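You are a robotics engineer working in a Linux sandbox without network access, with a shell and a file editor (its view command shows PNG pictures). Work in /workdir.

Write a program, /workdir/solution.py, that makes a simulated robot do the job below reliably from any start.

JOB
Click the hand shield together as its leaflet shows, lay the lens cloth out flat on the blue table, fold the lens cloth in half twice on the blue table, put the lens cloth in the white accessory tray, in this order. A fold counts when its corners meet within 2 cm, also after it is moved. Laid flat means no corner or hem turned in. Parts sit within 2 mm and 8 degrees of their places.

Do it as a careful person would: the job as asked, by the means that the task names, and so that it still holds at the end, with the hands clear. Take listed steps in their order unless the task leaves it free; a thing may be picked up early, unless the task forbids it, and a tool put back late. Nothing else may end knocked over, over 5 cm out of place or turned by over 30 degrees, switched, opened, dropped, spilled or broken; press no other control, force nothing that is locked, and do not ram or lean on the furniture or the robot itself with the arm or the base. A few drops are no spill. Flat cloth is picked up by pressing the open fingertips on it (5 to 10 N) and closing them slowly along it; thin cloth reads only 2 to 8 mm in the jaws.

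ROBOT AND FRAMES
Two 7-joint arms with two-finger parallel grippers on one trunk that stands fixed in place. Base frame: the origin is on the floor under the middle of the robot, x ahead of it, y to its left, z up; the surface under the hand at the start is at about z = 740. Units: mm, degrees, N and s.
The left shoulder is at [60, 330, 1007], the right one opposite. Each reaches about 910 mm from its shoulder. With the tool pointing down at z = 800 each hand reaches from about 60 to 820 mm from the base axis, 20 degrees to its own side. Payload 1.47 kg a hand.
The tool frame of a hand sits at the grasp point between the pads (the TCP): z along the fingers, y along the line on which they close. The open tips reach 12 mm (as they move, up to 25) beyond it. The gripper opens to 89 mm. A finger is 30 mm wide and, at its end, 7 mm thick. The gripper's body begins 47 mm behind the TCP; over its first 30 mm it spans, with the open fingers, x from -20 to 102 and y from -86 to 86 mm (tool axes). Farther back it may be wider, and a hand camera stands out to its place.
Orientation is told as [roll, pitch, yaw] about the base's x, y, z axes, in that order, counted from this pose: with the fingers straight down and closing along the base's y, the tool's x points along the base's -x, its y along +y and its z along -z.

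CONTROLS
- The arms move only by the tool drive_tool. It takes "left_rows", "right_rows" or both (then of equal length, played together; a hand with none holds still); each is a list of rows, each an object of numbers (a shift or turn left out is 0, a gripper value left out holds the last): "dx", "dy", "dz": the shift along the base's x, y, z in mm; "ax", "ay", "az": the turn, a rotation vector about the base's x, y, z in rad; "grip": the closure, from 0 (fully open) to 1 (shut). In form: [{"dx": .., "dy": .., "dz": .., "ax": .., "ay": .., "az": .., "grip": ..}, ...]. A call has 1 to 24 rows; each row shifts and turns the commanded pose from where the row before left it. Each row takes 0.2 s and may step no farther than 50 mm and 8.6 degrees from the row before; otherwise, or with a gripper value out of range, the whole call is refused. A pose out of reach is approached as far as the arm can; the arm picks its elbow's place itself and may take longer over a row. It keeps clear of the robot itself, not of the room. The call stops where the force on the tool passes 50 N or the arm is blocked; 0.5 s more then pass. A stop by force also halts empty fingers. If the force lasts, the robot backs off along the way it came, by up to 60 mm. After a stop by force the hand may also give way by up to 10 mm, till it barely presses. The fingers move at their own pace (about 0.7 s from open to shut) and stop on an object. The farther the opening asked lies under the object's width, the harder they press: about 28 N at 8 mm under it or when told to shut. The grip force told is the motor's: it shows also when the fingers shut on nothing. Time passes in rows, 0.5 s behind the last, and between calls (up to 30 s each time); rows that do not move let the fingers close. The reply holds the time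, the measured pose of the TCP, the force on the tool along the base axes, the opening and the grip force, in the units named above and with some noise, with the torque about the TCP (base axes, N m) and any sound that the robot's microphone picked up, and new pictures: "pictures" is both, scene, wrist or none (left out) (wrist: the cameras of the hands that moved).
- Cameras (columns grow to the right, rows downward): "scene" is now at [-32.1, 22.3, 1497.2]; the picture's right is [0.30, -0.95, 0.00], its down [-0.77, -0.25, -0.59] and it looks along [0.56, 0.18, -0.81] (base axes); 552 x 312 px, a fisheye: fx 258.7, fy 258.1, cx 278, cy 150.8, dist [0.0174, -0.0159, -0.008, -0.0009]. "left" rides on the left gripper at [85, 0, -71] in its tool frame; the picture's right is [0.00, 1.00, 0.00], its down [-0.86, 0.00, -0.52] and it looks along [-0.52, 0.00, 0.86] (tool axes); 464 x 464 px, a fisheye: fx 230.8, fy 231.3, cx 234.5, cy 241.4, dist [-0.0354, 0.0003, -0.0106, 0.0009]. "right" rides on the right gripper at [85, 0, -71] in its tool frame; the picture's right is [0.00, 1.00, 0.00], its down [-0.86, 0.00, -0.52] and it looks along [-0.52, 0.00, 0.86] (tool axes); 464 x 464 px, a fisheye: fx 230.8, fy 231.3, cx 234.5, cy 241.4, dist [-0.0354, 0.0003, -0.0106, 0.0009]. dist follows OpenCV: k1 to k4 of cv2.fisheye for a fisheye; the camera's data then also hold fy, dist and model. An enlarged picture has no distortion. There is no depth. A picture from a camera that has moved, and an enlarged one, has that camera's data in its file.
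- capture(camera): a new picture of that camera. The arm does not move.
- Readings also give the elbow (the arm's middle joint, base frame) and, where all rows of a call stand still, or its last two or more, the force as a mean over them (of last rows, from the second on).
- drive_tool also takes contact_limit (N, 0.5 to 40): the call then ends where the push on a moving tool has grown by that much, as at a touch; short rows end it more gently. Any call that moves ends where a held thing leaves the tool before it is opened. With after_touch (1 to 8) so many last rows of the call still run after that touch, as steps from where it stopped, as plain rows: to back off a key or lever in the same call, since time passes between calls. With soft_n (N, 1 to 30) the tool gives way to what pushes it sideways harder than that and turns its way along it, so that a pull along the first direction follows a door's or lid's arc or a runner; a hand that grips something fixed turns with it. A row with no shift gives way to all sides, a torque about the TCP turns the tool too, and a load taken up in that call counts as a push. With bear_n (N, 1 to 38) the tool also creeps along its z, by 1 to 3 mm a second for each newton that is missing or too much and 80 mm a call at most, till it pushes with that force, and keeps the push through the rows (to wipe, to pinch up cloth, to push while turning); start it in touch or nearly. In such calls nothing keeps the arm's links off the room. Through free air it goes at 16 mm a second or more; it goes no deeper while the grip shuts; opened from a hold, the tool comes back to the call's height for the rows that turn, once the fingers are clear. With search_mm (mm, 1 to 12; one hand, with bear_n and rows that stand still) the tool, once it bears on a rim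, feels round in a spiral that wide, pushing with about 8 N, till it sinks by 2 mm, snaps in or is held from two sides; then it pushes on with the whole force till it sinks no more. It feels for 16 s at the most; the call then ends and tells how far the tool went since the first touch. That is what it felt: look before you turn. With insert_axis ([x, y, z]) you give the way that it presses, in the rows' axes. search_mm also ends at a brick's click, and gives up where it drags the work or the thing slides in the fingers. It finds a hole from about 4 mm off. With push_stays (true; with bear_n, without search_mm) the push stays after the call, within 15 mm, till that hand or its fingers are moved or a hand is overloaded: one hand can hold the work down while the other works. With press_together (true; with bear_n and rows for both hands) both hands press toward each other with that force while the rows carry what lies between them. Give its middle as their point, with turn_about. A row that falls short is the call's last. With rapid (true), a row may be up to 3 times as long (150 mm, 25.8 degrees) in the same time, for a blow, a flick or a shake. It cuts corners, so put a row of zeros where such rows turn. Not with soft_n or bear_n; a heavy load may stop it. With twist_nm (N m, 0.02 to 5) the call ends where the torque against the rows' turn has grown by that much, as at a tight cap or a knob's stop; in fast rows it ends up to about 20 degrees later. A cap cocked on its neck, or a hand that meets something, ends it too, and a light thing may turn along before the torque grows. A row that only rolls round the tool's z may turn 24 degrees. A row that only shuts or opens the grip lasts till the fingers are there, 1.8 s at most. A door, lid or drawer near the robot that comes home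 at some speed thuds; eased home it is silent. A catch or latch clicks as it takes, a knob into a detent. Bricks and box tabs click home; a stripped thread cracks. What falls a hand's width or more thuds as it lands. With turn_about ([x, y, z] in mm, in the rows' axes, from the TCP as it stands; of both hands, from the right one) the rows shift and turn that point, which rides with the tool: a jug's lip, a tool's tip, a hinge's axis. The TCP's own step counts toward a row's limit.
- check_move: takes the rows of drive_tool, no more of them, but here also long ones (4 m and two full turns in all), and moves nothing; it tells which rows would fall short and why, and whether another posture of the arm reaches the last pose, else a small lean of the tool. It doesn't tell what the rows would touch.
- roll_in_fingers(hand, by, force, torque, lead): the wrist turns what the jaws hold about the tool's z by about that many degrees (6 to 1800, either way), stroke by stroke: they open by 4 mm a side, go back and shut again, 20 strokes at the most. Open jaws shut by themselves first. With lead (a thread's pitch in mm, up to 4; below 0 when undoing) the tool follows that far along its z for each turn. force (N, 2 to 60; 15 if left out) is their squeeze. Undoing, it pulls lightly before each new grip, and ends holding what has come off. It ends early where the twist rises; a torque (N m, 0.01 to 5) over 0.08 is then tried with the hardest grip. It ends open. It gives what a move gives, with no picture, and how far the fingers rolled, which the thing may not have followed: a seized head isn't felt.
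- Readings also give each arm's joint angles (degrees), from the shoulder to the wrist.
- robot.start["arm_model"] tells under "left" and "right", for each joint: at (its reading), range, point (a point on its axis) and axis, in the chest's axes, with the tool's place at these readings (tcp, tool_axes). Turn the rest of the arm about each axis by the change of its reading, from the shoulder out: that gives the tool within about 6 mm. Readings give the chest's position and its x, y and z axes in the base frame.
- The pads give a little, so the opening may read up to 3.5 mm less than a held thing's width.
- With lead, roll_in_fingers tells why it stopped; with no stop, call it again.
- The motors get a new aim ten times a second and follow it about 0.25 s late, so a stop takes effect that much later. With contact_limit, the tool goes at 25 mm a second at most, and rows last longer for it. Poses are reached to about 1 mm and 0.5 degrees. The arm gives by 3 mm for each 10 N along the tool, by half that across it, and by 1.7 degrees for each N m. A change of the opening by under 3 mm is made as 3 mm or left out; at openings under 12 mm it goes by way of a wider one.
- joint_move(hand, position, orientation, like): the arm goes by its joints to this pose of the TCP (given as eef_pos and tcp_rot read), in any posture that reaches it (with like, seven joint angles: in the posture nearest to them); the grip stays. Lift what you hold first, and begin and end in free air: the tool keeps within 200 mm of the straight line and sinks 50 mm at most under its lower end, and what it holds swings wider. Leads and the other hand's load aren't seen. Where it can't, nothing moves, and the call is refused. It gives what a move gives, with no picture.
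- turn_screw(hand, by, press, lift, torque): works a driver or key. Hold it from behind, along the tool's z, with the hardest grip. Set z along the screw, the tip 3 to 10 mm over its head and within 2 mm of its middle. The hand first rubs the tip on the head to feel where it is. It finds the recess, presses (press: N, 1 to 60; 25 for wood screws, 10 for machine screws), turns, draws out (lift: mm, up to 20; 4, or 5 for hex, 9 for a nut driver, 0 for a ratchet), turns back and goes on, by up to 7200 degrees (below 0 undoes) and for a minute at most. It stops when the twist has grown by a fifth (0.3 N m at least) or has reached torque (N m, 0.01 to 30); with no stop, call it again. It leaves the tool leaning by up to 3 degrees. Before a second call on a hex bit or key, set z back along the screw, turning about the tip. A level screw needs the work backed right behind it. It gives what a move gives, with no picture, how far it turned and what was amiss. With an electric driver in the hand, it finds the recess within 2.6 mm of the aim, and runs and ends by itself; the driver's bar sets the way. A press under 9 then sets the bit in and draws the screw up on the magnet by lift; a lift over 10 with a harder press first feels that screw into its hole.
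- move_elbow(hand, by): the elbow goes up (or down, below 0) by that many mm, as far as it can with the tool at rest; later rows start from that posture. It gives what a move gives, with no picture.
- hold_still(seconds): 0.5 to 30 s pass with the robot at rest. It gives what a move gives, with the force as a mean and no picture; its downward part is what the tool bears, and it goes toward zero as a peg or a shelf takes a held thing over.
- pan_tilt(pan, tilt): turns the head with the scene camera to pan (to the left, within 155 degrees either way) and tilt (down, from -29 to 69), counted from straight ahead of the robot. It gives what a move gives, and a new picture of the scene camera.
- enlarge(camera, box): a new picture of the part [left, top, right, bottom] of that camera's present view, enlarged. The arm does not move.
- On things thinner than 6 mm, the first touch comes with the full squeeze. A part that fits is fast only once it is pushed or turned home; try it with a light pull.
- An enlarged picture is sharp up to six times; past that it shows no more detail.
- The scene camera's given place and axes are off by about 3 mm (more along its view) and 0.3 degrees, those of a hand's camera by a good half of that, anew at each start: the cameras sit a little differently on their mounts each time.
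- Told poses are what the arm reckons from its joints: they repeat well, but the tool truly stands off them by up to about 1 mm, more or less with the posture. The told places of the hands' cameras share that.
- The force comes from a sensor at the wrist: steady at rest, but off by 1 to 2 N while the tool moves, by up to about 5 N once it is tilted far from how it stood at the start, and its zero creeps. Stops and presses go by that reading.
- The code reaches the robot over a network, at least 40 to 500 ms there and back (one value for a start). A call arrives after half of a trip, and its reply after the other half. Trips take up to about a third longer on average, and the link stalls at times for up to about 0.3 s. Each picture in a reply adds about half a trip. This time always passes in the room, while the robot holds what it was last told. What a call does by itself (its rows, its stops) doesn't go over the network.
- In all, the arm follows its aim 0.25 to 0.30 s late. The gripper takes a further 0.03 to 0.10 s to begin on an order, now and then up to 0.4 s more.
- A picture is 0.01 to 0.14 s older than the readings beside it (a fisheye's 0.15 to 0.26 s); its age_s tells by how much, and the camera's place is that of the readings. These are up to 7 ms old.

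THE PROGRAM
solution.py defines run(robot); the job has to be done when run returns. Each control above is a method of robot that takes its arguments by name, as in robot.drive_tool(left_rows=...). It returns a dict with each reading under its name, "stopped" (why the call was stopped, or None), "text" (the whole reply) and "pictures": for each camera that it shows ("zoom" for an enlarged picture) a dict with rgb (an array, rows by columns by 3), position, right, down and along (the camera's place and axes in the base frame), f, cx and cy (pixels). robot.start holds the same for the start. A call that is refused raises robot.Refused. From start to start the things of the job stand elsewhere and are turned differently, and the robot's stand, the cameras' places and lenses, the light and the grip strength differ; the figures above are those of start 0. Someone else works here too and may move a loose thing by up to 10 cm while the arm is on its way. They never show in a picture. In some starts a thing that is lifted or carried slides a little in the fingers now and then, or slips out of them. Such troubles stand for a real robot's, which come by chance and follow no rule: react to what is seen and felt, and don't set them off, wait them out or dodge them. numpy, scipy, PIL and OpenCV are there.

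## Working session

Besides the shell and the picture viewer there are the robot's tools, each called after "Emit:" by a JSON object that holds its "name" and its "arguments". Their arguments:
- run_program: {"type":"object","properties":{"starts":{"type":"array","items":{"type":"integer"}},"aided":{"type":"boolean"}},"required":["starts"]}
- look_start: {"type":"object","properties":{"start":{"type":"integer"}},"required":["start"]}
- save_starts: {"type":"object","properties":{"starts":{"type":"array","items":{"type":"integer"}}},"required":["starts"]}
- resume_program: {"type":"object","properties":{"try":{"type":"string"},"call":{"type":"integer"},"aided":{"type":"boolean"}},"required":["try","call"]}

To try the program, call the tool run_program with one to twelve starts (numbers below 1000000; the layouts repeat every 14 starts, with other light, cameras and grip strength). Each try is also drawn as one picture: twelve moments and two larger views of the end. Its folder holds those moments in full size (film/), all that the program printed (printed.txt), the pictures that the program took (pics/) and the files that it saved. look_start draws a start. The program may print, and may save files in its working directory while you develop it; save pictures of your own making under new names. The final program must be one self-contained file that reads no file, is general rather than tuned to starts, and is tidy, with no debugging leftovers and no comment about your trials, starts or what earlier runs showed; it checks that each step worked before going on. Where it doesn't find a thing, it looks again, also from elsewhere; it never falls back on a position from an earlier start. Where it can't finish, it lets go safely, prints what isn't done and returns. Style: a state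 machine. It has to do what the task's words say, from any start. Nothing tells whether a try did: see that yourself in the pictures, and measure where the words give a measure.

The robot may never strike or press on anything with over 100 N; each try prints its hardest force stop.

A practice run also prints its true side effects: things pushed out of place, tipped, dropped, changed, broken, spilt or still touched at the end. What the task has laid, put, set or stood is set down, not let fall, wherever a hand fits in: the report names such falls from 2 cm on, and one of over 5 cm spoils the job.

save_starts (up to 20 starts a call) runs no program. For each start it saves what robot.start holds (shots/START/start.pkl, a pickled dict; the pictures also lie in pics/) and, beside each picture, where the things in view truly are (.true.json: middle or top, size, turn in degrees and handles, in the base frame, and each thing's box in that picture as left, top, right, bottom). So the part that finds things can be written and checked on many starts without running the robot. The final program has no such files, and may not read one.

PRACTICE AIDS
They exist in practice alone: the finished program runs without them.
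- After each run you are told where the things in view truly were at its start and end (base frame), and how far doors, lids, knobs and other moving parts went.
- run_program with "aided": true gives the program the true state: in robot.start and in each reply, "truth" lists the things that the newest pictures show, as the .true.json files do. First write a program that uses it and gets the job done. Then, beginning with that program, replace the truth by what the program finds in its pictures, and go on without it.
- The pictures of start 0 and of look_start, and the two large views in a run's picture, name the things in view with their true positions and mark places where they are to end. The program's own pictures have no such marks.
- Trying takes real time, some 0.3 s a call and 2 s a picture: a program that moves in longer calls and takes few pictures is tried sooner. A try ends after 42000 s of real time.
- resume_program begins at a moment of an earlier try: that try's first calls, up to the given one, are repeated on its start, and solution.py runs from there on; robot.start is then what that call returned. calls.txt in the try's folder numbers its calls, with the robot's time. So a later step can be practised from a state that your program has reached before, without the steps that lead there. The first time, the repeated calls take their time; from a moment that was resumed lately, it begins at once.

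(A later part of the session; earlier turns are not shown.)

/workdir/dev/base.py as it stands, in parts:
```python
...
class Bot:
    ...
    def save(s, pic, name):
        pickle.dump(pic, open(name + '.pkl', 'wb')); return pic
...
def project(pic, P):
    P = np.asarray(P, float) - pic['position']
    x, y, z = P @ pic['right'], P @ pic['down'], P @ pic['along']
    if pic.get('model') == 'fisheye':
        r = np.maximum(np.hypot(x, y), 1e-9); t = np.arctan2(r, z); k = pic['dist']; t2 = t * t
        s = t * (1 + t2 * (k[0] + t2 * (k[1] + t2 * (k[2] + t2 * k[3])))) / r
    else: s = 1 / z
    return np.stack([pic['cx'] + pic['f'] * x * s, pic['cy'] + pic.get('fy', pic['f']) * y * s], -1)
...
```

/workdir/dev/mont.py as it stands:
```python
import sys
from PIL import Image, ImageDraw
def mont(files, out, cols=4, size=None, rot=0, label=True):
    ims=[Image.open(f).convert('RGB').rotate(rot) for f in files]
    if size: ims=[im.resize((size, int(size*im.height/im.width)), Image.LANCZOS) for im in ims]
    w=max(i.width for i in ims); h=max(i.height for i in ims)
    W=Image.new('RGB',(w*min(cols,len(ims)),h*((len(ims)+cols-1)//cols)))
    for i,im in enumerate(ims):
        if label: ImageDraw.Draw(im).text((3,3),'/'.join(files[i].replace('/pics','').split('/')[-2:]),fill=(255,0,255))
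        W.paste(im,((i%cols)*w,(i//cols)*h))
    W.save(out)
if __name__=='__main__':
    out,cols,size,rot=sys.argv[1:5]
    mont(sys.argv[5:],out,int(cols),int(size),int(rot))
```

Emit:
{"name": "run_program", "arguments": {"starts": [1,5], "aided": true}}

```text
start 1: the program ran to its end; ended at 14 s after 17 calls; force stops 0; side effects: none; picture: runs/007_start1/film.png
truly, at the start (base frame, mm): clear cover glass middle [690.0, -138.0, 759.0], turned -90.0 degrees; dark green filter glass middle [610.0, -138.0, 759.0], turned -90.0 degrees; clear cover glass middle [530.0, -138.0, 759.0], turned -90.0 degrees; yellow glass retainer middle [432.0, -171.0, 756.0], turned -151.0 degrees; black shield grip middle [434.0, 55.0, 771.0], turned 0.0 degrees; lens cloth middle [617.0, 288.0, 759.0], its own corners [[638.0, 390.0, 741.0], [673.0, 302.0, 743.0], [537.0, 215.0, 741.0], [530.0, 226.0, 741.0]], 24% lying open; blue table top [720.0, 340.0, 740.0], turned -90.0 degrees; white accessory tray top [570.0, 580.0, 744.0], turned -77.0 degrees; short kitting board middle [570.0, -20.0, 749.0], turned -90.0 degrees; shield leaflet middle [858.0, 281.0, 873.0], turned -88.0 degrees; white accessory tray middle [570.0, 580.0, 755.0], turned -77.0 degrees; hand shield middle [604.0, 58.0, 766.0], turned -90.0 degrees
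truly, at the end (base frame, mm): clear cover glass middle [690.0, -138.0, 759.0], turned -90.0 degrees; dark green filter glass middle [610.0, -138.0, 759.0], turned -90.0 degrees; clear cover glass middle [530.0, -138.0, 759.0], turned -90.0 degrees; yellow glass retainer middle [432.0, -171.0, 756.0], turned -151.0 degrees; black shield grip middle [434.0, 55.0, 771.0], turned 0.0 degrees; lens cloth middle [617.0, 288.0, 759.0], its own corners [[638.0, 390.0, 741.0], [673.0, 302.0, 743.0], [537.0, 215.0, 741.0], [530.0, 226.0, 741.0]], 24% lying open; blue table top [720.0, 340.0, 740.0], turned -90.0 degrees; white accessory tray top [570.0, 580.0, 744.0], turned -77.0 degrees; white accessory tray middle [570.0, 580.0, 755.0], turned -77.0 degrees; shield leaflet middle [858.0, 281.0, 873.0], turned -88.0 degrees; hand shield middle [604.0, 58.0, 766.0], turned -90.0 degrees; short kitting board middle [570.0, -20.0, 749.0], turned -90.0 degrees
   cloth  [[638, 390, 741], [673, 302, 743], [537, 215, 741], [530, 226, 741]] 804.0 0.24
t1.9 right [400.7, -250.1, 1000.5] [0.0, 0.0, 0.0] F [0.2, 0.2, 0.2] T [-0.03, 0.02, 0.0] w 88.7 0.1 J [69.7, -37.5, -45.4, 133.7, -26.5, 76.2, -142.2]  
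t5.0 left [597.1, 351.0, 929.1] [-0.3, -0.4, -37.0] F [-0.1, 0.3, 0.5] T [-0.04, -0.03, 0.0] w 24.9 0.0 J [120.8, -86.1, -68.6, 98.5, -82.3, 110.1, -175.5]  
t5.8 left [597.4, 351.5, 924.9] [-0.2, -0.2, -37.5] F [-0.2, 0.2, -0.3] T [-0.05, -0.02, 0.01] w 24.9 0.1 J [125.3, -96.0, -60.3, 98.6, -91.8, 120.0, -175.6]  
t6.5 left [597.3, 352.4, 925.4] [-0.1, 0.1, -37.3] F [0.1, 0.5, -0.1] T [-0.08, 0.02, 0.0] w 24.9 0.1 J [125.3, -95.8, -60.5, 98.4, -91.7, 120.1, -175.5]  
t9.6 left [597.3, 352.4, 895.7] [-0.1, 0.2, -37.3] F [0.0, 0.5, 0.1] T [-0.07, 0.01, 0.01] w 0.0 21.7 J [123.5, -98.0, -63.5, 100.9, -93.4, 117.6, -175.6]  
t10.4 left [596.0, 352.8, 898.5] [-0.1, 0.1, -37.3] F [0.4, 0.4, 0.0] T [-0.06, 0.05, 0.0] w 0.0 21.2 J [122.9, -96.8, -64.1, 101.0, -92.1, 116.8, -175.4]  
   cloth  [[638, 390, 741], [673, 302, 743], [537, 215, 741], [530, 226, 741]] 804.0 0.24
t11.3 left [595.6, 353.7, 898.6] [-0.1, 0.2, -37.3] F [0.4, 0.2, -0.3] T [-0.03, 0.06, 0.0] w 0.0 21.9 J [122.8, -96.9, -64.1, 101.1, -92.1, 116.8, -175.5]  
t12.1 left [593.0, 353.0, 897.6] [-0.1, 0.2, -37.3] F [0.4, 0.0, -0.2] T [0.0, 0.07, 0.02] w 0.0 21.5 J [122.0, -96.1, -65.0, 101.7, -91.1, 115.9, -175.1]  
t13.5 left [593.1, 353.4, 897.7] [-0.1, 0.2, -37.3] F [0.1, 0.0, 0.0] T [0.0, 0.0, 0.01] w 44.5 0.1 J [122.0, -96.1, -65.0, 101.7, -91.1, 115.8, -175.2]  
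t14.2 left [591.5, 353.8, 897.9] [-0.1, 0.2, -37.3] F [0.1, 0.1, -0.1] T [-0.01, 0.01, 0.0] w 44.5 0.1 J [121.7, -96.2, -65.0, 102.0, -91.0, 115.8, -175.1]  
   cloth  [[638, 390, 741], [673, 302, 743], [537, 215, 741], [530, 226, 741]] 804.0 0.24

start 5: the program ran to its end; ended at 33 s after 17 calls; force stops 0; side effects: none; picture: runs/007_start5/film.png
truly, at the start (base frame, mm): clear cover glass middle [690.0, -138.0, 759.0], turned -90.0 degrees; dark green filter glass middle [610.0, -138.0, 759.0], turned -90.0 degrees; clear cover glass middle [530.0, -138.0, 759.0], turned -90.0 degrees; yellow glass retainer middle [419.0, -192.0, 756.0], turned 33.0 degrees; black shield grip middle [434.0, 55.0, 771.0], turned 0.0 degrees; lens cloth middle [566.0, 354.0, 757.0], its own corners [[563.0, 451.0, 741.0], [623.0, 362.0, 742.0], [509.0, 255.0, 741.0], [557.0, 278.0, 760.0]], 20% lying open; blue table top [720.0, 340.0, 740.0], turned -90.0 degrees; white accessory tray top [503.0, 583.0, 744.0], turned -95.0 degrees; short kitting board middle [570.0, -20.0, 749.0], turned -90.0 degrees; hand shield middle [604.0, 58.0, 766.0], turned -90.0 degrees; white accessory tray middle [503.0, 583.0, 755.0], turned -95.0 degrees
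truly, at the end (base frame, mm): clear cover glass middle [690.0, -138.0, 759.0], turned -90.0 degrees; dark green filter glass middle [610.0, -138.0, 759.0], turned -90.0 degrees; clear cover glass middle [530.0, -138.0, 759.0], turned -90.0 degrees; yellow glass retainer middle [419.0, -192.0, 756.0], turned 33.0 degrees; black shield grip middle [434.0, 55.0, 771.0], turned 0.0 degrees; lens cloth middle [434.0, 325.0, 759.0], its own corners [[470.0, 332.0, 742.0], [492.0, 288.0, 770.0], [481.0, 337.0, 741.0], [440.0, 260.0, 758.0]], 18% lying open; blue table top [720.0, 340.0, 740.0], turned -90.0 degrees; white accessory tray top [503.0, 583.0, 744.0], turned -95.0 degrees; white accessory tray middle [503.0, 583.0, 755.0], turned -95.0 degrees; short kitting board middle [570.0, -20.0, 749.0], turned -90.0 degrees; hand shield middle [604.0, 58.0, 766.0], turned -90.0 degrees
   cloth  [[563, 451, 741], [623, 362, 742], [509, 255, 741], [557, 278, 760]] 801.0 0.2
t2.1 right [400.1, -249.4, 1000.1] [0.0, 0.0, 0.0] F [0.0, 0.0, 0.2] T [0.0, 0.0, 0.0] w 88.8 0.1 J [40.1, -26.9, -22.8, 135.0, -10.7, 70.4, -156.8]  
t6.5 left [565.9, 372.5, 860.5] [0.0, 0.0, 0.0] F [0.1, -0.3, -0.4] T [0.04, 0.02, -0.01] w 52.9 0.0 J [114.9, -32.8, -112.6, 115.2, -36.7, 56.9, -159.4]  
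t8.5 left [565.9, 374.8, 789.1] [0.0, 0.0, 0.0] F [0.0, -0.3, 0.2] T [0.05, 0.0, -0.01] w 52.9 0.1 J [121.5, -39.1, -122.2, 116.8, -44.7, 49.5, -154.9]  
t10.7 left [567.4, 374.5, 766.4] [0.0, 0.0, 0.0] F [-0.1, -0.2, 1.5] T [0.07, -0.01, 0.0] w 53.2 1.2 J [123.3, -42.1, -124.7, 116.3, -48.1, 47.9, -152.9] stopped in row 1 (left hand): the force on the tool changed by as much as was asked; the commanded pose now lies on the row's line, as far along as the tool got 
t19.2 left [567.4, 374.0, 768.2] [0.1, -0.2, -0.3] F [-0.2, -0.3, 7.2] T [0.04, 0.05, -0.01] w 4.5 9.1 J [122.9, -42.1, -124.1, 116.4, -48.4, 48.0, -152.9]  
t22.6 left [499.0, 300.6, 1176.7] [0.0, 0.0, 0.3] F [-0.1, -0.4, -0.3] T [0.04, -0.02, -0.01] w 3.9 8.1 J [91.7, -18.2, -71.2, 85.5, -17.5, 100.1, -161.4]  
   cloth  [[481, 318, 1019], [583, 296, 1103], [504, 328, 1020], [500, 258, 1097]] 1187.0 0.11
t25.4 left [650.8, 319.8, 1080.7] [0.0, 0.2, 0.3] F [0.0, -0.4, 0.0] T [0.05, 0.0, -0.01] w 3.9 8.4 J [143.3, -40.7, -110.9, 62.2, -37.9, 98.7, -159.8]  
t28.0 left [419.7, 320.1, 799.4] [0.0, 0.1, -0.2] F [0.2, -0.6, -0.3] T [0.11, 0.02, 0.0] w 3.9 7.8 J [86.8, -26.6, -89.2, 148.4, -43.3, 40.8, -146.9]  
t29.6 left [419.9, 320.1, 799.6] [0.0, 0.1, -0.2] F [0.2, -0.4, -0.3] T [0.07, 0.03, -0.01] w 44.0 0.1 J [86.8, -26.6, -89.2, 148.3, -43.3, 40.9, -147.0]  
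t31.9 left [399.9, 500.4, 1000.3] [-0.1, 0.0, -0.1] F [0.4, 0.0, -0.2] T [0.01, 0.05, -0.01] w 44.0 0.2 J [55.1, -51.2, -60.0, 126.7, -42.4, 86.4, -169.1]  
   cloth  [[470, 332, 742], [492, 288, 770], [481, 337, 741], [440, 260, 758]] 817.0 0.18
```

```bash
cd /workdir; d=$(ls -d runs/* | tail -1 | cut -d_ -f1); ls -la --time-style=full-iso ${d}_*/printed.txt ${d}_*/pics/*zoom.png | cut -c35-; python3 dev/mont.py pics/m.png 4 464 0 $(ls ${d}_*/pics/*zoom.png ${d}_*/pics/*left.png | grep -v 000_)
```

```text
70-01-01 00:00:00.000000000 +0000 runs/007_start1/pics/009_zoom.png
70-01-01 00:00:00.000000000 +0000 runs/007_start1/pics/012_zoom.png
70-01-01 00:00:00.000000000 +0000 runs/007_start1/pics/018_zoom.png
26-12-27 23:27:49.291262664 +0000 runs/007_start1/printed.txt
70-01-01 00:00:00.000000000 +0000 runs/007_start5/pics/010_zoom.png
70-01-01 00:00:00.000000000 +0000 runs/007_start5/pics/013_zoom.png
70-01-01 00:00:00.000000000 +0000 runs/007_start5/pics/020_zoom.png
26-12-27 23:33:52.891280047 +0000 runs/007_start5/printed.txt
```

View /workdir/pics/m.png

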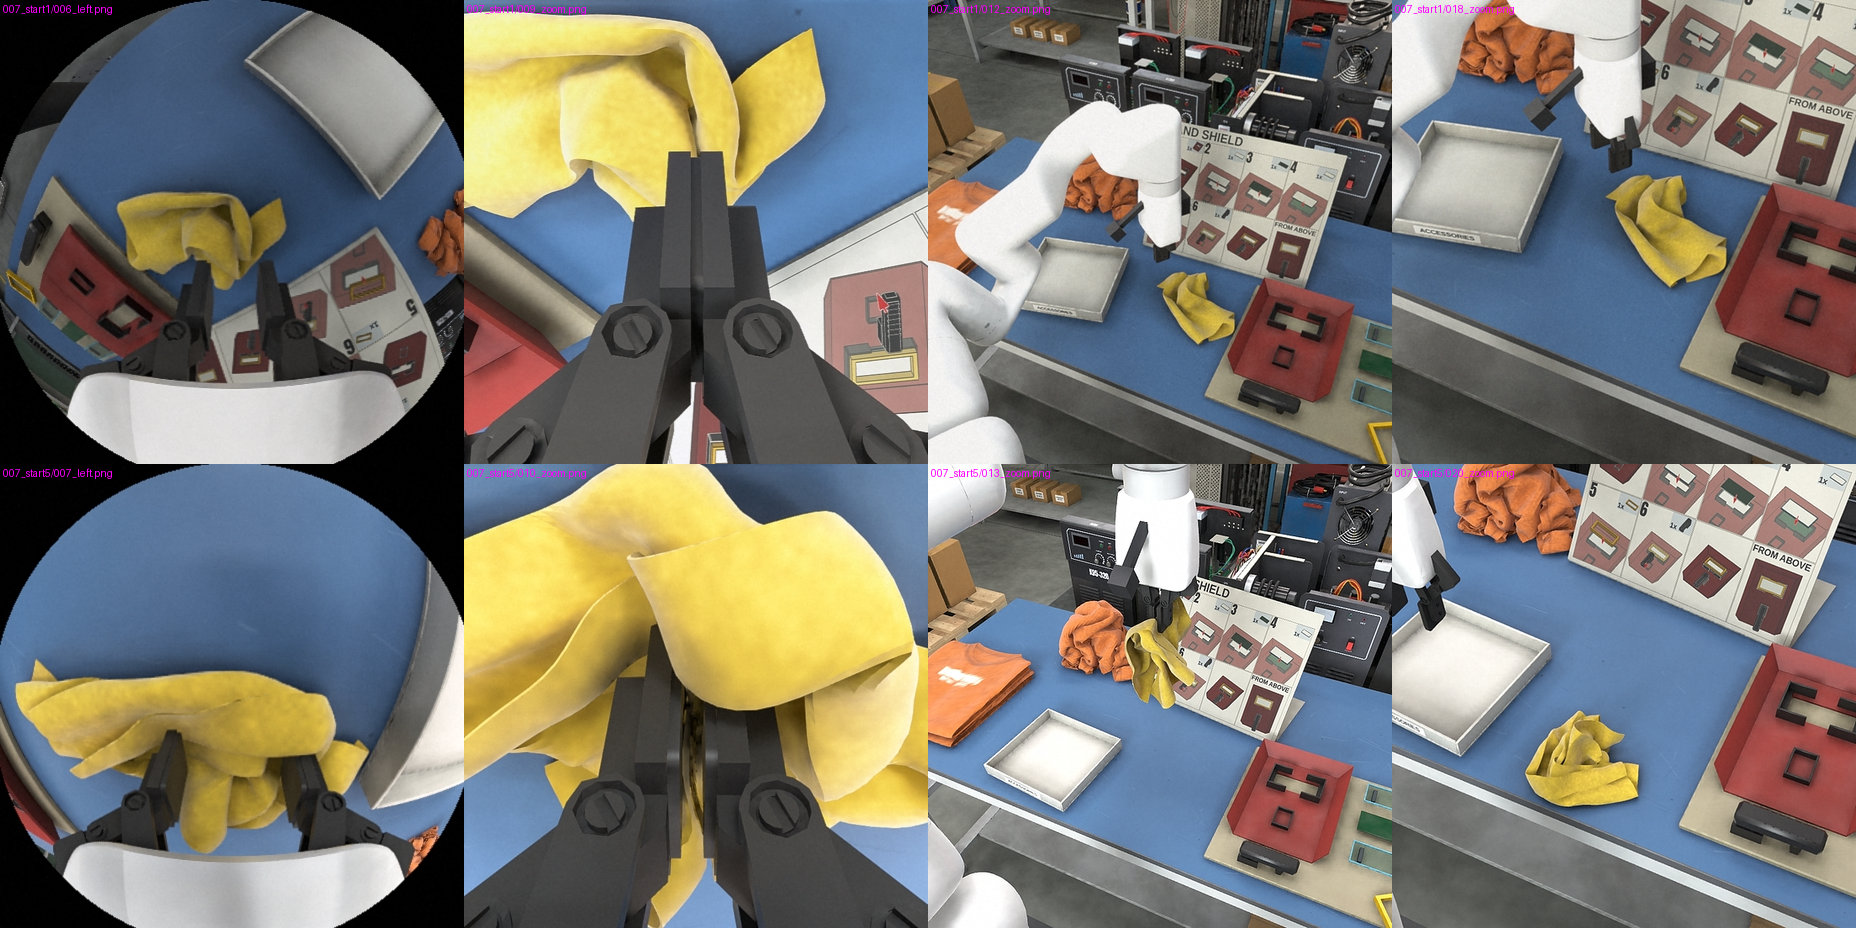

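```bash
cd /workdir/dev; cat > core.py <<'EOF'
import math

import cv2
import numpy as np
from scipy import ndimage, optimize
from scipy.spatial.transform import Rotation

DOWN = np.diag([-1.0, 1.0, -1.0])
UP = np.array([0.0, 0.0, 1.0])
CAMERA_IN_TOOL = np.array([85.0, 0.0, -71.0])


class Trouble(Exception):
    """A step did not work."""


# ---------------------------------------------------------------- geometry

def unit(v):
    v = np.asarray(v, float)
    return v / max(np.linalg.norm(v), 1e-9)


def length(v):
    return float(np.linalg.norm(v))


def at(xy, z):
    return np.array([xy[0], xy[1], z], float)


def heading(degrees):
    return np.array([math.cos(math.radians(degrees)), math.sin(math.radians(degrees))])


def bearing(v):
    return math.degrees(math.atan2(v[1], v[0]))


def wrap(degrees, period=360.0):
    return (degrees + period / 2) % period - period / 2


def turn(axis, degrees):
    return Rotation.from_rotvec(unit(axis) * math.radians(degrees)).as_matrix()


def rotvec(matrix):
    return Rotation.from_matrix(matrix).as_rotvec()


def tool(yaw, lean=0.0, toward=0.0):
    """Fingers down, turned by yaw, then leant so that they point toward a bearing."""
    return turn(at(heading(toward - 90), 0), lean) @ turn(UP, yaw) @ DOWN


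def frame(along, closing):
    """The tool's axes from the way the fingers point and the line on which they close."""
    z = unit(along)
    y = unit(closing - z * np.dot(closing, z))
    return np.column_stack([np.cross(y, z), y, z])


def angles_of(axes):
    return [float(a) for a in Rotation.from_matrix(axes @ DOWN.T).as_euler("xyz", degrees=True)]


def grip_for(opening):
    return float(np.clip(1 - opening / 88.8, 0, 1))


# ---------------------------------------------------------------- cameras

def project(pic, points):
    d = np.asarray(points, float) - pic["position"]
    x, y, z = d @ pic["right"], d @ pic["down"], d @ pic["along"]
    if pic.get("model") == "fisheye":
        r = np.maximum(np.hypot(x, y), 1e-9)
        t = np.arctan2(r, z)
        s = t * np.polyval(np.r_[pic["dist"][::-1], 1], t * t) / r
    else:
        s = 1 / np.maximum(z, 1e-6)
    return np.stack([pic["cx"] + pic["f"] * x * s, pic["cy"] + pic.get("fy", pic["f"]) * y * s], -1)


def rays(pic, pixels):
    pixels = np.asarray(pixels, float)
    x = (pixels[..., 0] - pic["cx"]) / pic["f"]
    y = (pixels[..., 1] - pic["cy"]) / pic.get("fy", pic["f"])
    z = np.ones_like(x)
    if pic.get("model") == "fisheye":
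        r = np.maximum(np.hypot(x, y), 1e-9)
        t = r.copy()
        for _ in range(8):
            t = r / np.polyval(np.r_[pic["dist"][::-1], 1], np.minimum(t, 1.5) ** 2)
        x, y, z = x * np.sin(t) / r, y * np.sin(t) / r, np.cos(t)
    d = x[..., None] * pic["right"] + y[..., None] * pic["down"] + z[..., None] * pic["along"]
    return d / np.linalg.norm(d, axis=-1, keepdims=True)


def on_plane(pic, pixels, z):
    d = rays(pic, pixels)
    return pic["position"] + d * ((z - pic["position"][2]) / d[..., 2])[..., None]


def box_round(pic, points):
    """The part of the picture that holds these points."""
    pixels = project(pic, points)
    height, width = pic["rgb"].shape[:2]
    low = np.clip(pixels.min(0), 0, [width - 20, height - 20])
    high = np.clip(pixels.max(0), low + 20, [width, height])
    return [int(low[0]), int(low[1]), int(high[0]), int(high[1])]


def square(centre, half, z):
    return np.array([[centre[0] + a * half, centre[1] + b * half, z] for a in (-1, 0, 1) for b in (-1, 0, 1)])


class Plan:
    """A picture redrawn on a level plane as seen from above: rows run along x, columns along y."""

    def __init__(self, pic, centre, half, z, step=1.0):
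        self.pic, self.z, self.step = pic, z, step
        half = np.broadcast_to(half, 2)
        self.origin = np.asarray(centre[:2], float) - half
        i, j = np.mgrid[:int(2 * half[0] / step) + 1, :int(2 * half[1] / step) + 1]
        self.x, self.y = self.origin[0] + i * step, self.origin[1] + j * step
        pixels = project(pic, np.dstack([self.x, self.y, np.full(i.shape, z)])).astype(np.float32)
        height, width = pic["rgb"].shape[:2]
        self.seen = (pixels >= 0).all(2) & (pixels[..., 0] <= width - 1) & (pixels[..., 1] <= height - 1)
        self.rgb = cv2.remap(np.ascontiguousarray(pic["rgb"]), pixels[..., 0], pixels[..., 1], cv2.INTER_LINEAR)

    def place(self, cells):
        """Base x, y of (column, row) cells."""
        return self.origin + np.asarray(cells, float)[..., ::-1] * self.step

    def cell(self, xy):
        return ((np.asarray(xy, float)[..., :2] - self.origin) / self.step)[..., ::-1]


# ---------------------------------------------------------------- arms

class Kinematics:
    """The arm's own model: where the tool is for given joints, and the reverse."""

    def __init__(self, model, chest, chest_axes):
        axes = np.array(chest_axes, float).T
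        self.zero = np.radians(model["at"])
        self.limits = np.radians(model["range"])
        self.points = np.array(model["point"]) @ axes.T + chest
        self.axes = np.array([unit(axes @ a) for a in model["axis"]])
        self.tcp = axes @ model["tcp"] + chest
        self.tool = axes @ np.array(model["tool_axes"]).T
        self.shoulder = self.points[0]

    def forward(self, joints):
        spin, shift = np.eye(3), np.zeros(3)
        points, axes = [], []
        turns = Rotation.from_rotvec(self.axes * (joints - self.zero)[:, None]).as_matrix()
        for point, axis, step in zip(self.points, self.axes, turns):
            points.append(spin @ point + shift)
            axes.append(spin @ axis)
            shift = shift + spin @ (point - step @ point)
            spin = spin @ step
        return spin @ self.tcp + shift, spin @ self.tool, np.array(points), np.array(axes)

    def solve(self, position, axes, seed):
        """Joints near the seed that reach the pose, or None."""
        joints = np.array(seed, float)
        for _ in range(60):
            p, r, points, joint_axes = self.forward(joints)
            error = np.r_[(position - p) / 300, rotvec(axes @ r.T)]
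            if length(error) < 1e-3:
                return joints
            jacobian = np.vstack([np.cross(joint_axes, p - points).T / 300, joint_axes.T])
            step = jacobian.T @ np.linalg.solve(jacobian @ jacobian.T + 2e-3 * np.eye(6), error)
            joints = joints + step * min(1, 0.4 / max(np.abs(step).max(), 1e-9))
        return None

    def margin(self, joints):
        """Degrees left to the nearest joint limit or to the stretched elbow."""
        room = np.minimum(joints - self.limits[:, 0], self.limits[:, 1] - joints)
        return float(min(np.degrees(room).min(), np.degrees(joints[3]) - 22))

    def posture(self, position, axes):
        """Elbow-up joints for the pose, or None."""
        reach = position - self.shoulder
        first = math.radians(bearing(reach)) * self.axes[0][2]
        best = None
        for last in (-2.0, 0.0, 2.0):
            joints = self.solve(position, axes, [first, 0.3, 0, 1.7, 0, 1.2, last])
            if joints is not None:
                joints[6] = wrap(joints[6], 2 * math.pi)
                cost = abs(joints[2]) + abs(joints[4])
                if self.margin(joints) > 0 and (best is None or cost < best[0]):
                    best = cost, joints
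        return None if best is None else best[1]


class Arm:
    """One arm. It keeps track of the commanded pose, from which drive_tool's rows count."""

    def __init__(self, rig, name):
        start = rig.robot.start
        self.rig, self.name = rig, name
        self.model = Kinematics(rig.arm_model[name], np.array(start["chest position"]), start["chest axes"])
        self.sync()

    def reading(self, key):
        return self.rig.last[f"{self.name}_{key}"]

    @property
    def position(self):
        return np.array(self.reading("eef_pos"), float)

    @property
    def axes(self):
        return Rotation.from_euler("xyz", self.reading("tcp_rot"), degrees=True).as_matrix() @ DOWN

    @property
    def joints(self):
        return np.radians(self.reading("joint angles"))

    @property
    def opening(self):
        return float(self.reading("grip_width"))

    @property
    def force(self):
        return np.array(self.reading("wrist_force"), float)

    def sync(self):
        self.aim, self.aim_axes = self.position, self.axes

    def rows(self, position=None, axes=None, opening=None, speed=240.0, count=None):
        """Rows for a straight move from the commanded pose, which is moved on to its end."""
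        position = self.aim if position is None else np.asarray(position, float)
        axes = self.aim_axes if axes is None else axes
        shift, spin = position - self.aim, rotvec(axes @ self.aim_axes.T)
        count = count or max(1, math.ceil(length(shift) / (0.2 * speed)), math.ceil(length(spin) / 0.145))
        row = dict(zip(("dx", "dy", "dz", "ax", "ay", "az"), map(float, np.r_[shift, spin] / count)))
        if opening is not None:
            row["grip"] = grip_for(opening)
        self.aim, self.aim_axes = position.copy(), axes
        return [dict(row) for _ in range(count)]

    def drive(self, rows, **options):
        return self.rig.drive({self: rows}, **options)

    def move(self, position=None, axes=None, opening=None, speed=240.0, **options):
        return self.drive(self.rows(position, axes, opening, speed), **options)

    def travel(self, position, axes):
        """Go through free air to a pose, by the joints where a straight move would wind up the wrist."""
        position = np.asarray(position, float)
        goal = self.model.posture(position, axes)
        if goal is not None and np.abs(goal - self.joints)[[2, 4]].max() < 0.8 and self.passable(position, axes):
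            return self.move(position, axes)
        like = {} if goal is None else {"like": [float(a) for a in np.degrees(goal)]}
        self.rig.note(self.rig.robot.joint_move(hand=self.name, position=[float(v) for v in position],
                                                orientation=angles_of(axes), **like))
        self.aim, self.aim_axes = position.copy(), axes

    def passable(self, position, axes, joints=None, start=None):
        """The joints at the end of a straight move, if they keep off their limits on the way."""
        joints = self.joints if joints is None else joints
        first, first_axes = start or (self.aim, self.aim_axes)
        spin = rotvec(axes @ first_axes.T)
        count = max(1, math.ceil(length(position - first) / 120), math.ceil(length(spin) / 0.5))
        for s in np.arange(1, count + 1) / count:
            joints = self.model.solve(first + s * (position - first),
                                      Rotation.from_rotvec(s * spin).as_matrix() @ first_axes, joints)
            if joints is None or self.model.margin(joints) < 6:
                return None
        return list(joints)


class Rig:
    """The robot with its two arms and its latest readings."""

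    def __init__(self, robot):
        self.robot, self.last = robot, robot.start
        self.arm_model = robot.start.get("arm_model")
        self.left, self.right = Arm(self, "left"), Arm(self, "right")
        self.lenses = dict(robot.start["pictures"])

    def note(self, reply):
        self.last = {**self.last, **reply}
        return reply

    def drive(self, plan, **options):
        """Play rows for one or both arms; the reply of the last call."""
        count = max(len(rows) for rows in plan.values())
        plan = {arm: rows + [{}] * (count - len(rows)) for arm, rows in plan.items()}
        for first in range(0, count, 24):
            part = {f"{arm.name}_rows": rows[first:first + 24] for arm, rows in plan.items()}
            reply = self.note(self.robot.drive_tool(**part, **options))
            if reply["stopped"]:
                break
        for arm in plan:
            if reply["stopped"] or "bear_n" in options or "soft_n" in options or length(arm.aim - arm.position) > 12:
                arm.sync()
        return reply

    def capture(self, camera):
        self.seen = self.robot.capture(camera=camera)
        return self.seen["pictures"][camera]

    def enlarge(self, camera, box):
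        self.seen = self.robot.enlarge(camera=camera, box=box)
        return self.seen["pictures"]["zoom"]

    def lens(self, arm):
        """The data of a hand's camera where it stands now."""
        r, lens = arm.axes, self.lenses[arm.name]
        return dict(lens, position=arm.position + r @ CAMERA_IN_TOOL, right=r[:, 1],
                    down=r @ [-0.856, 0, -0.517], along=r @ [-0.517, 0, 0.856])

    def close_up(self, arm, points):
        return self.enlarge(arm.name, box_round(self.lens(arm), points))
EOF
cat > dbg.py <<'EOF'
# ---- development only
import os, pickle
def truth(o, name):
    for t in o.get('truth') or []:
        if t['name'] == name: return t
def ct(o, tag=''):
    t = truth(o, 'lens cloth')
    if t: log('   cloth', tag, str(t['own_corners']).replace('.0', ''), t['top_z'], t['lies_open'])
    return t
def log(*a):
    with open('log.txt', 'a') as f: print(*a, file=f)
def keep(name, obj):
    pickle.dump(obj, open(name + '.pkl', 'wb'))
_note = Rig.note
def _n(self, r):
    _note(self, r)
    s = 't%.1f' % r.get('t', -1)
    for a in (self.left, self.right):
        k = (tuple(np.round(a.position / 2)), round(a.opening), tuple(np.round(np.array(a.reading('tcp_rot')) / 2)), round(a.force[2]/2))
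        if getattr(a, '_k', None) != k:
            a._k = k
            s += f" {a.name[0]} {a.reading('eef_pos')} {a.reading('tcp_rot')} F{a.reading('wrist_force')} T{a.reading('torque')} w{a.opening}/{a.reading('grasp_force')} J{[int(j) for j in a.reading('joint angles')]}".replace(', ', ',')
    known = ('t:', 'left_', 'right_', 'chest', 'head', 'pictures')
    extra = [l for l in r.get('text', '').split('\n') if not l.startswith(known)]
    log(s, str(r.get('stopped') or '')[:70], ' | '.join(l[:200] for l in extra if l != r.get('stopped')))
    return r
Rig.note = _n
EOF
cat > off.py <<'EOF'
import json, glob, sys, pickle
from PIL import Image
from core import *
def load(path):
    p = json.load(open(path.replace('.png', '.json')))
    for k in ('position', 'right', 'down', 'along', 'dist'):
        if k in p: p[k] = np.array(p[k])
    p['rgb'] = np.array(Image.open(path).convert('RGB'))
    return p
def grid(plan, every=10, ref=(0, 0)):
    im = plan.rgb.copy()
    for x in np.arange(math.ceil((plan.x.min() - ref[0]) / every) * every, plan.x.max() - ref[0], every):
        r = int(round((x + ref[0] - plan.origin[0]) / plan.step)); im[r, ::4] = (0, 255, 0); cv2.putText(im, str(int(x)), (0, r), 0, .35, (255, 255, 255))
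    for y in np.arange(math.ceil((plan.y.min() - ref[1]) / every) * every, plan.y.max() - ref[1], every):
        c = int(round((y + ref[1] - plan.origin[1]) / plan.step)); im[::4, c] = (0, 255, 0); cv2.putText(im, str(int(y)), (c, 10), 0, .35, (255, 255, 255))
    return im
def tile(ims, cols, out='/workdir/pics/m.png'):
    ims = [np.dstack([i] * 3) if i.ndim == 2 else i for i in ims]
    h = max(i.shape[0] for i in ims); w = max(i.shape[1] for i in ims)
    W = np.zeros((h * ((len(ims) + cols - 1) // cols), w * min(cols, len(ims)), 3), np.uint8)
    for k, i in enumerate(ims): W[k // cols * h:k // cols * h + i.shape[0], k % cols * w:k % cols * w + i.shape[1]] = i
    Image.fromarray(W).save(out)
EOF
python3 -c "
from off import *
p=load('../runs/003_start1/pics/017_zoom.png'); print(p['position'])
tile([grid(Plan(p,(620,58),(90,75),z,.2),10,(604,58)) for z in (753,770)],2)
d=pickle.load(open('../shots/1/start.pkl','rb'))
for h in ('left','right'):
    K=Kinematics(d['arm_model'][h],np.array(d['chest position']),d['chest axes'])
    for J,P in (([125.7,-62.0,-114.8,96.6,-62.1,64.8,-150.3],'639.2, 381.1, 766.7'),) if h=='left' else (([42.4,37.4,16.1,77.5,-20.8,84.0,-27.7],'434.1, 96.0, 887.2 [0.2,-20.1,-90.1]'),):
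        p,r,_,_=K.forward(np.radians(J)); print(p,angles_of(r),P)
    for P,yaw in (((650,58,780),90),((600,208,780),-90),((640,12,780),-90),((400,450,770),180)):
        q=K.posture(np.array(P,float),tool(yaw)); print(h,P,None if q is None else np.degrees(q).round())
"
```

```text
[554.   58.3 931.3]
[639.37153756 380.04596698 766.9391869 ] [-0.1453260066635142, -0.19954970305993114, -0.0409557710797926] 639.2, 381.1, 766.7
left (650, 58, 780) [ 29.  48.  -6.  79.   6.  54. -68.]
left (600, 208, 780) [ 12.  30.   1. 108.  -1.  41. 103.]
left (640, 12, 780) [ 29.  50.  -0.  74.   0.  56. 118.]
left (400, 450, 770) [-21.   4.   1. 152.  -0.  25. -19.]
[434.24458156  96.06375589 887.96149388] [0.2454285010430817, -20.034536920247987, -90.15784395367007] 434.1, 96.0, 887.2 [0.2,-20.1,-90.1]
right (650, 58, 780) [ 34.  63.  -1.  50.   1.  66. 123.]
right (600, 208, 780) None
right (640, 12, 780) [ 35.  53.  -7.  69.   7.  58. -63.]
right (400, 450, 770) None
```

View /workdir/pics/m.png

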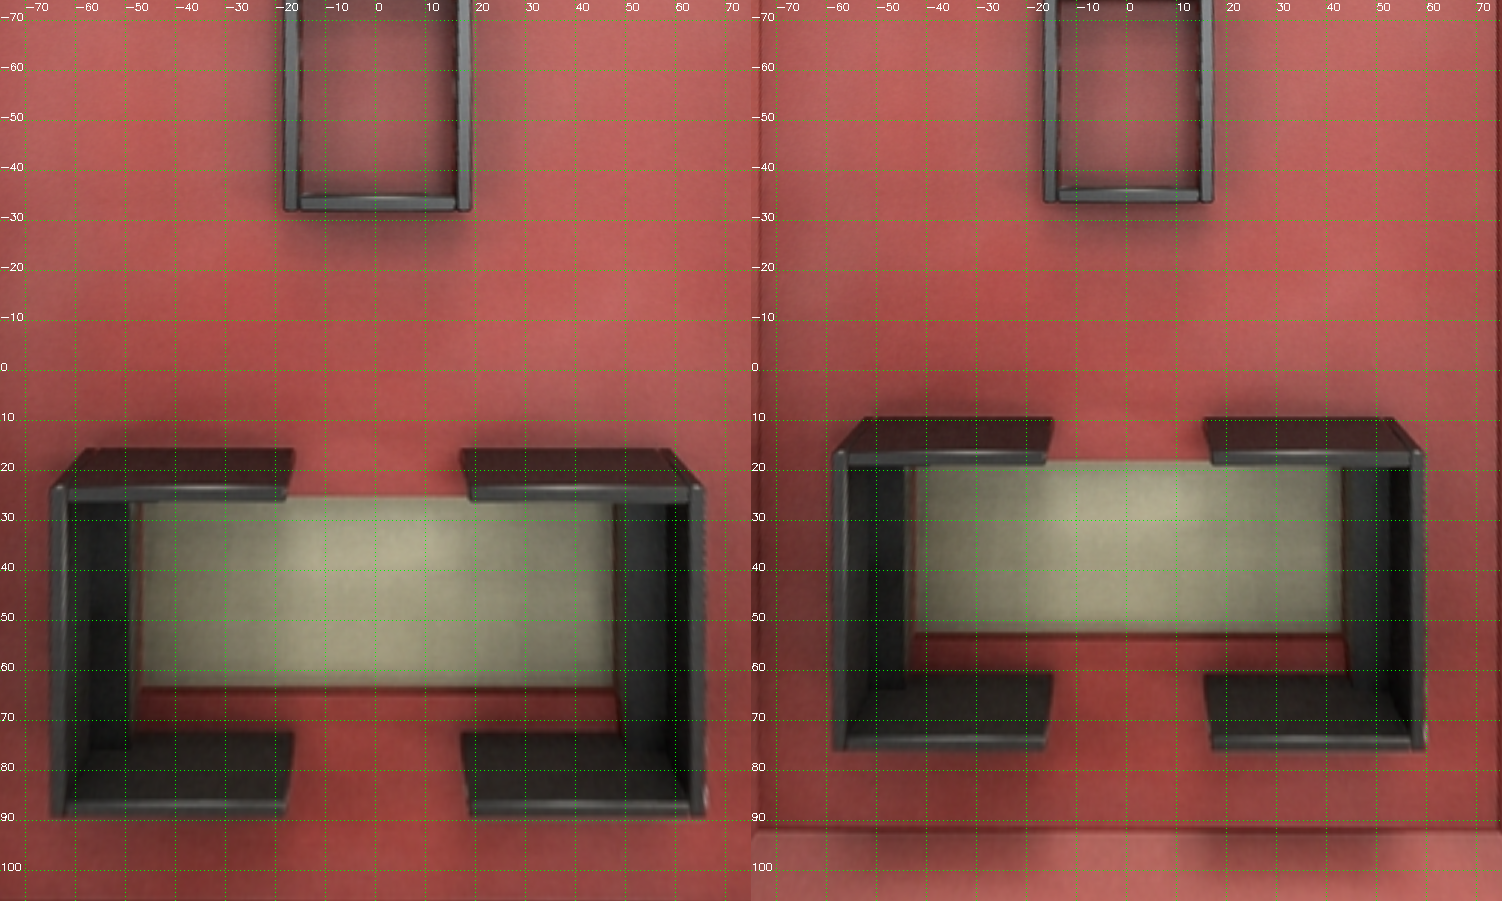

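```bash
cd /workdir/dev; cat > ident.py <<'EOF'
import glob, pickle
ids = {}
for f in glob.glob('/workdir/shots/*/start.pkl'):
    d = pickle.load(open(f, 'rb')); ids[int(f.split('/')[-2])] = [round(v) for v in d['left_eef_pos'] + d['right_eef_pos']]
print('IDS =', ids)
print('''def which(robot):
    v = np.r_[robot.start['left_eef_pos'], robot.start['right_eef_pos']]
    k = min(IDS, key=lambda k: length(v - IDS[k]))
    return k if length(v - IDS[k]) < 3 else -1
''')
EOF
cat > e4.py <<'EOF'
def yellow(rgb):
    c = cv2.GaussianBlur(rgb, (3, 3), 0).astype(float)
    return (np.minimum(c[..., 0], c[..., 1] * 1.25) - c[..., 2] > 0.3 * c.max(2)) & (c[..., 1] > 0.68 * c[..., 0]) & (c[..., 0] > 40)
def overhead(rig, arm, xy, h=330, half=190, tag=''):
    az = bearing(np.asarray(xy[:2]) - arm.model.shoulder[:2])
    R = tool(180, 15, 0)
    arm.travel(at(xy, 740 + h) - R @ CAMERA_IN_TOOL + [20, 0, 0], R)
    pic = rig.close_up(arm, square(xy, half, 740)); t = ct(rig.seen, tag)
    keep('over_%s' % tag, (pic, t))
    return pic, t
def cloth_exp(rig, opening, across, inset, bear):
    L, R = rig.left, rig.right
    t = ct(rig.robot.start); c = np.array(t['own_corners'][0]); m = np.array(t['centre'])
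    side = frame([.55, .83, 0], np.array([-.83, .55, 0]))
    if side[2, 0] < 0: side = side @ turn(UP, 180)
    R.travel([330, 20, 985], side)
    pic, t = overhead(rig, L, m, tag='0')
    plan = Plan(pic, c, 30, 742, .5); mask = yellow(plan.rgb) & (np.hypot(plan.x - c[0], plan.y - c[1]) < 22)
    d = unit([plan.x[mask].mean() - c[0], plan.y[mask].mean() - c[1]])
    g = c[:2] + d * inset
    yaw = 180 + wrap(bearing(d) + (0 if across else 90) - 180, 180)
    log('corner', c, d, yaw)
    Rg = tool(yaw)
    L.travel(at(g, 850), Rg)
    L.move(at(g, 772), opening=opening)
    L.move(at(g, 750), contact_limit=6)
    rig.enlarge('left', [130, 200, 340, 380])
    rows = [dict(grip=grip_for(o), dx=.01) for o in np.linspace(opening, 0, 5)[1:]] + [{'dx': .01}] * 2
    L.drive(rows, **({'bear_n': 7} if bear else {}))
    rig.enlarge('left', [130, 200, 340, 380])
    L.drive(L.rows(at(g, 900)) + L.rows([500, 290, 1200]))
    if L.opening < 0.3: log('missed'); rig.capture('scene'); ct(rig.seen); return
    for k in range(4):
        if k: L.move(axes=tool(yaw + (1 if yaw < 180 else -1) * 50 * k))
        pic = rig.close_up(R, np.r_[square([500, 290], 110, 1200), square([500, 290], 110, 760)]); keep('hang%d' % k, (pic, ct(rig.seen), L.position, L.axes))
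    L.drive(L.rows([690, 320, 1130]) + L.rows([620, 320, 950]) + L.rows([420, 320, 785]))
    L.drive(L.rows(opening=30) + L.rows([420, 320, 860]))
    overhead(rig, L, [560, 320], tag='1')
def asm_exp(rig):
    S = rig.robot.start
    rig.capture('scene'); T = rig.seen['truth']
    shell = np.array(truth(rig.seen, 'hand shield')['centre'])
    W = shell[:2] + [45.5, 0]; K = shell[:2] + [-59.5, 0]
    arm = rig.left if shell[1] > 120 else rig.right
    other = rig.right if arm is rig.left else rig.left
    other.move([350, 450 * np.sign(other.model.shoulder[1]), 1050])
    yaw = 90 if arm is rig.left else -90
    Rg = tool(yaw)
    glasses = sorted([t['centre'] for t in T if 'glass' in t['name'] and 'retainer' not in t['name']])
    B = shell[:2] + [-120, -90]
    arm.travel(at(shell[:2] + [-34, -128], 880), Rg)
    B = shell[:2] + [105, -122]
    for o in (88, 75, 63, 51, 28, 0):
        B = shell[:2] + [-90, -122]
        arm.move(at(B, 840), tool(yaw + 90 if yaw > 0 else yaw - 90) if False else Rg, opening=o)
        break
    for k, G in enumerate(glasses):
        arm.move(at(G, 840), Rg, opening=66)
        keep('glass%d' % k, rig.close_up(arm, square(G, 75, 760)))
        arm.move(at(G, 779))
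        if k == 0:
            arm.move(at(G, 765), contact_limit=4); arm.move(at(G, 779))
        arm.move(opening=46)
        arm.drive(arm.rows(at(G, 830)) + arm.rows(at(W, 830)))
        keep('over%d' % k, (rig.close_up(arm, np.r_[square(W, 70, 770), square(W, 70, 810)]), arm.position, arm.axes))
        arm.move(at(W, 800))
        keep('near%d' % k, (rig.close_up(arm, np.r_[square(W, 70, 770)]), arm.position, arm.axes))
        arm.move(at(W, 770), contact_limit=6)
        rig.close_up(arm, square(W, 70, 770)); log([t for t in rig.seen['truth'] if 'glass' in t['name']])
        arm.move(opening=62)
        arm.move(at(W, 840))
        keep('after%d' % k, rig.close_up(arm, square(W, 75, 770))); log([t for t in rig.seen['truth'] if 'glass' in t['name']])
    t = [t for t in T if 'retainer' in t['name']][0]
    Rr = tool(yaw + wrap(t['yaw'] + 0 - yaw, 180))
    arm.move(at(t['centre'], 860), Rr, opening=70)
    keep('ret', rig.close_up(arm, square(t['centre'], 80, 760)))
    arm.move(at(t['centre'], 779)); arm.move(opening=44)
    arm.drive(arm.rows(at(t['centre'], 840)) + arm.rows(at(W, 840), Rg) + arm.rows(at(W, 806)))
    keep('near3', (rig.close_up(arm, np.r_[square(W, 70, 770)]), arm.position, arm.axes))
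    arm.move(at(W, 780), contact_limit=8)
    arm.move(at(W, 775), contact_limit=15)
    arm.move(at(W, 775), contact_limit=15)
    arm.move(opening=62); arm.move(at(W, 840))
    keep('after3', rig.close_up(arm, square(W, 75, 770)))
    t = [t for t in T if 'grip' in t['name']][0]; G = np.array(t['centre'][:2]) + [0, 33]
    arm.move(at(G, 870), Rg, opening=50)
    keep('grip', rig.close_up(arm, square(t['centre'], 80, 770)))
    arm.move(at(G, 797)); arm.move(opening=10)
    arm.move(at(G, 860))
    Rk = turn(UP, -90) @ Rg
    if not arm.passable(at(K, 860), Rk): log('not passable')
    arm.travel(at(K, 860), Rk); arm.move(at(K, 817))
    keep('near4', (rig.close_up(arm, np.r_[square(K, 70, 770)]), arm.position, arm.axes))
    arm.move(at(K, 790), contact_limit=8)
    arm.move(at(K, 785), contact_limit=15)
    arm.move(at(K, 785), contact_limit=15)
    arm.move(opening=50); arm.move(at(K, 880))
    keep('after4', rig.close_up(arm, square(K, 110, 770)))
    B = shell[:2] + [-150, -130]
    arm.travel(at(B, 850), Rg)
    for o in (88, 75, 63, 51, 28, 0):
        arm.move(at(B, 785), opening=o); arm.move(at(B, 750), contact_limit=3); log('touch', o, arm.opening, arm.position[2], arm.force[2]); arm.move(at(B, 785))
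def run(robot):
    rig = Rig(robot); k = which(robot); log(os.getcwd(), k)
    V = {1: (22, False, 24, True), 5: (22, True, 24, True), 8: (16, False, 20, False), 12: (16, True, 20, False), 4: (22, True, 22, False), 7: (22, False, 24, False), 11: (14, True, 15, True), 13: (28, True, 26, True)}
    if k in V: cloth_exp(rig, *V[k])
    else: asm_exp(rig)
EOF
cat > mk.sh <<'EOF'
#!/bin/bash
cd /workdir/dev; python3 ident.py > ids.py; cat core.py dbg.py ids.py "$@" > ../solution.py; python3 -m py_compile ../solution.py; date
EOF
chmod +x mk.sh; ./mk.sh e4.py; python3 -c "
from off import *
d=pickle.load(open('../shots/1/start.pkl','rb'))
K=Kinematics(d['arm_model']['right'],np.array(d['chest position']),d['chest axes'])
side = frame([.55, .83, 0], np.array([-.83, .55, 0]))
if side[2, 0] < 0: side = side @ turn(UP, 180)
print(np.degrees(K.posture(np.array([330,20,985.]),side)).round(), angles_of(side))
K=Kinematics(d['arm_model']['left'],np.array(d['chest position']),d['chest axes'])
R = tool(180, 15, 0); print(R[:,2]); P=at([600,300], 1070) - R @ CAMERA_IN_TOOL + [20, 0, 0]; print(P,np.degrees(K.posture(P,R)).round())
for P in ([500, 290, 1200],[690, 320, 1130],[650,320,1130]): print(K.posture(np.array(P,float),tool(180)))
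"
```

```text
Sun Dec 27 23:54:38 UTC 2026AttributeError: 'NoneType' object has no attribute 'degrees'

The above exception was the direct cause of the following exception:

Traceback (most recent call last):
  File "<string>", line 7, in <module>
    print(np.degrees(K.posture(np.array([330,20,985.]),side)).round(), angles_of(side))
          ~~~~~~~~~~^^^^^^^^^^^^^^^^^^^^^^^^^^^^^^^^^^^^^^^^^
TypeError: loop of ufunc does not support argument 0 of type NoneType which has no callable degrees method
```

```bash
cd /workdir/dev; python3 -c "
from off import *
d=pickle.load(open('../shots/1/start.pkl','rb'))
K=Kinematics(d['arm_model']['right'],np.array(d['chest position']),d['chest axes'])
print(K.forward(np.zeros(7))[0], K.forward(np.zeros(7))[2].round(1), K.forward(np.zeros(7))[3].round(2))
for P in ([330,20,985.],[360,60,985],[360,60,1030],[380,80,1000]):
  for dz in (0,-.2):
    side = frame([.6, .8, dz], np.array([-.8, .6, 0]))
    if side[2, 0] < 0: side = side @ turn(UP, 180)
    q=K.solve(np.array(P),side,[1,.3,0,1.7,0,1.2,0]); print(P,dz,None if q is None else np.degrees(q).round())
K=Kinematics(d['arm_model']['left'],np.array(d['chest position']),d['chest axes'])
R = tool(180, 15, 0); print(R[:,2]); P=at([600,300], 1070) - R @ CAMERA_IN_TOOL + [20, 0, 0]; print(P,np.degrees(K.posture(P,R)).round())
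for P in ([500, 290, 1200],[690, 320, 1130],[650,320,1130]): print(K.posture(np.array(P,float),tool(180)))
"
```

```text
[ -41.07194014 -329.95333329 1889.43829908] [[  59.8 -330.  1007. ]
 [  59.8 -330.  1007. ]
 [  59.9 -330.  1300. ]
 [ 112.3 -330.  1300. ]
 [  34.8 -330.  1642.5]
 [  34.8 -330.  1642.5]
 [ -41.2 -330.  1739.6]] [[ 0.  0.  1.]
 [ 0.  1.  0.]
 [ 0.  0.  1.]
 [ 0.  1. -0.]
 [ 0.  0.  1.]
 [ 0.  1. -0.]
 [ 0.  0.  1.]]
[330, 20, 985.0] 0 [ 48.  22.   4. 165.  -2. -97.  -2.]
[330, 20, 985.0] -0.2 [ 49.   5.   2. 170.  -2. -74.  -0.]
[360, 60, 985] 0 [ 49.  25.   3. 156.  -2. -90.  -1.]
[360, 60, 985] -0.2 [ 50.  11.   2. 160.  -2. -70.  -0.]
[360, 60, 1030] 0 [ 49.  13.   3. 158.  -1. -81.  -0.]
[360, 60, 1030] -0.2 [ 50.  -1.   1. 161.  -2. -59.   1.]
[380, 80, 1000] 0 [ 51.  23.  -0. 151.  -2. -84.   0.]
[380, 80, 1000] -0.2 [ 53.  10.  -2. 155.  -3. -64.   1.]
[ 2.58819045e-01  1.58480958e-17 -9.65925826e-01]
[556.27245697 300.         979.4196475 ] [  4.  -5.  -0. 126.  -1.  45.   5.]
[ 9.52860170e-02 -2.06198413e-02 -4.87418762e-03  1.38559968e+00
  8.67935696e-06  1.77646993e+00  9.06162746e-02]
None
[ 1.77077512e-02  5.31317338e-01 -2.02885409e-03  8.40029568e-01
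  1.16387541e-03  1.76992854e+00  1.64042891e-02]
```

```bash
cd /workdir/dev; sed -i 's/side = frame(\[.55, .83, 0\], np.array(\[-.83, .55, 0\]))/side = frame([.55, .83, -.12], np.array([-.83, .55, 0]))/; s/R.travel(\[330, 20, 985\], side)/R.travel([360, 60, 1035], side)/; s/R = tool(180, 15, 0)/R = tool(180, 6, 0)/; s/L.rows(\[690, 320, 1130\])/L.rows([645, 320, 1130])/; s/L.rows(\[620, 320, 950\])/L.rows([600, 320, 950])/' e4.py; ./mk.sh e4.py
```

```text
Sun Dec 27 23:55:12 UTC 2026
```

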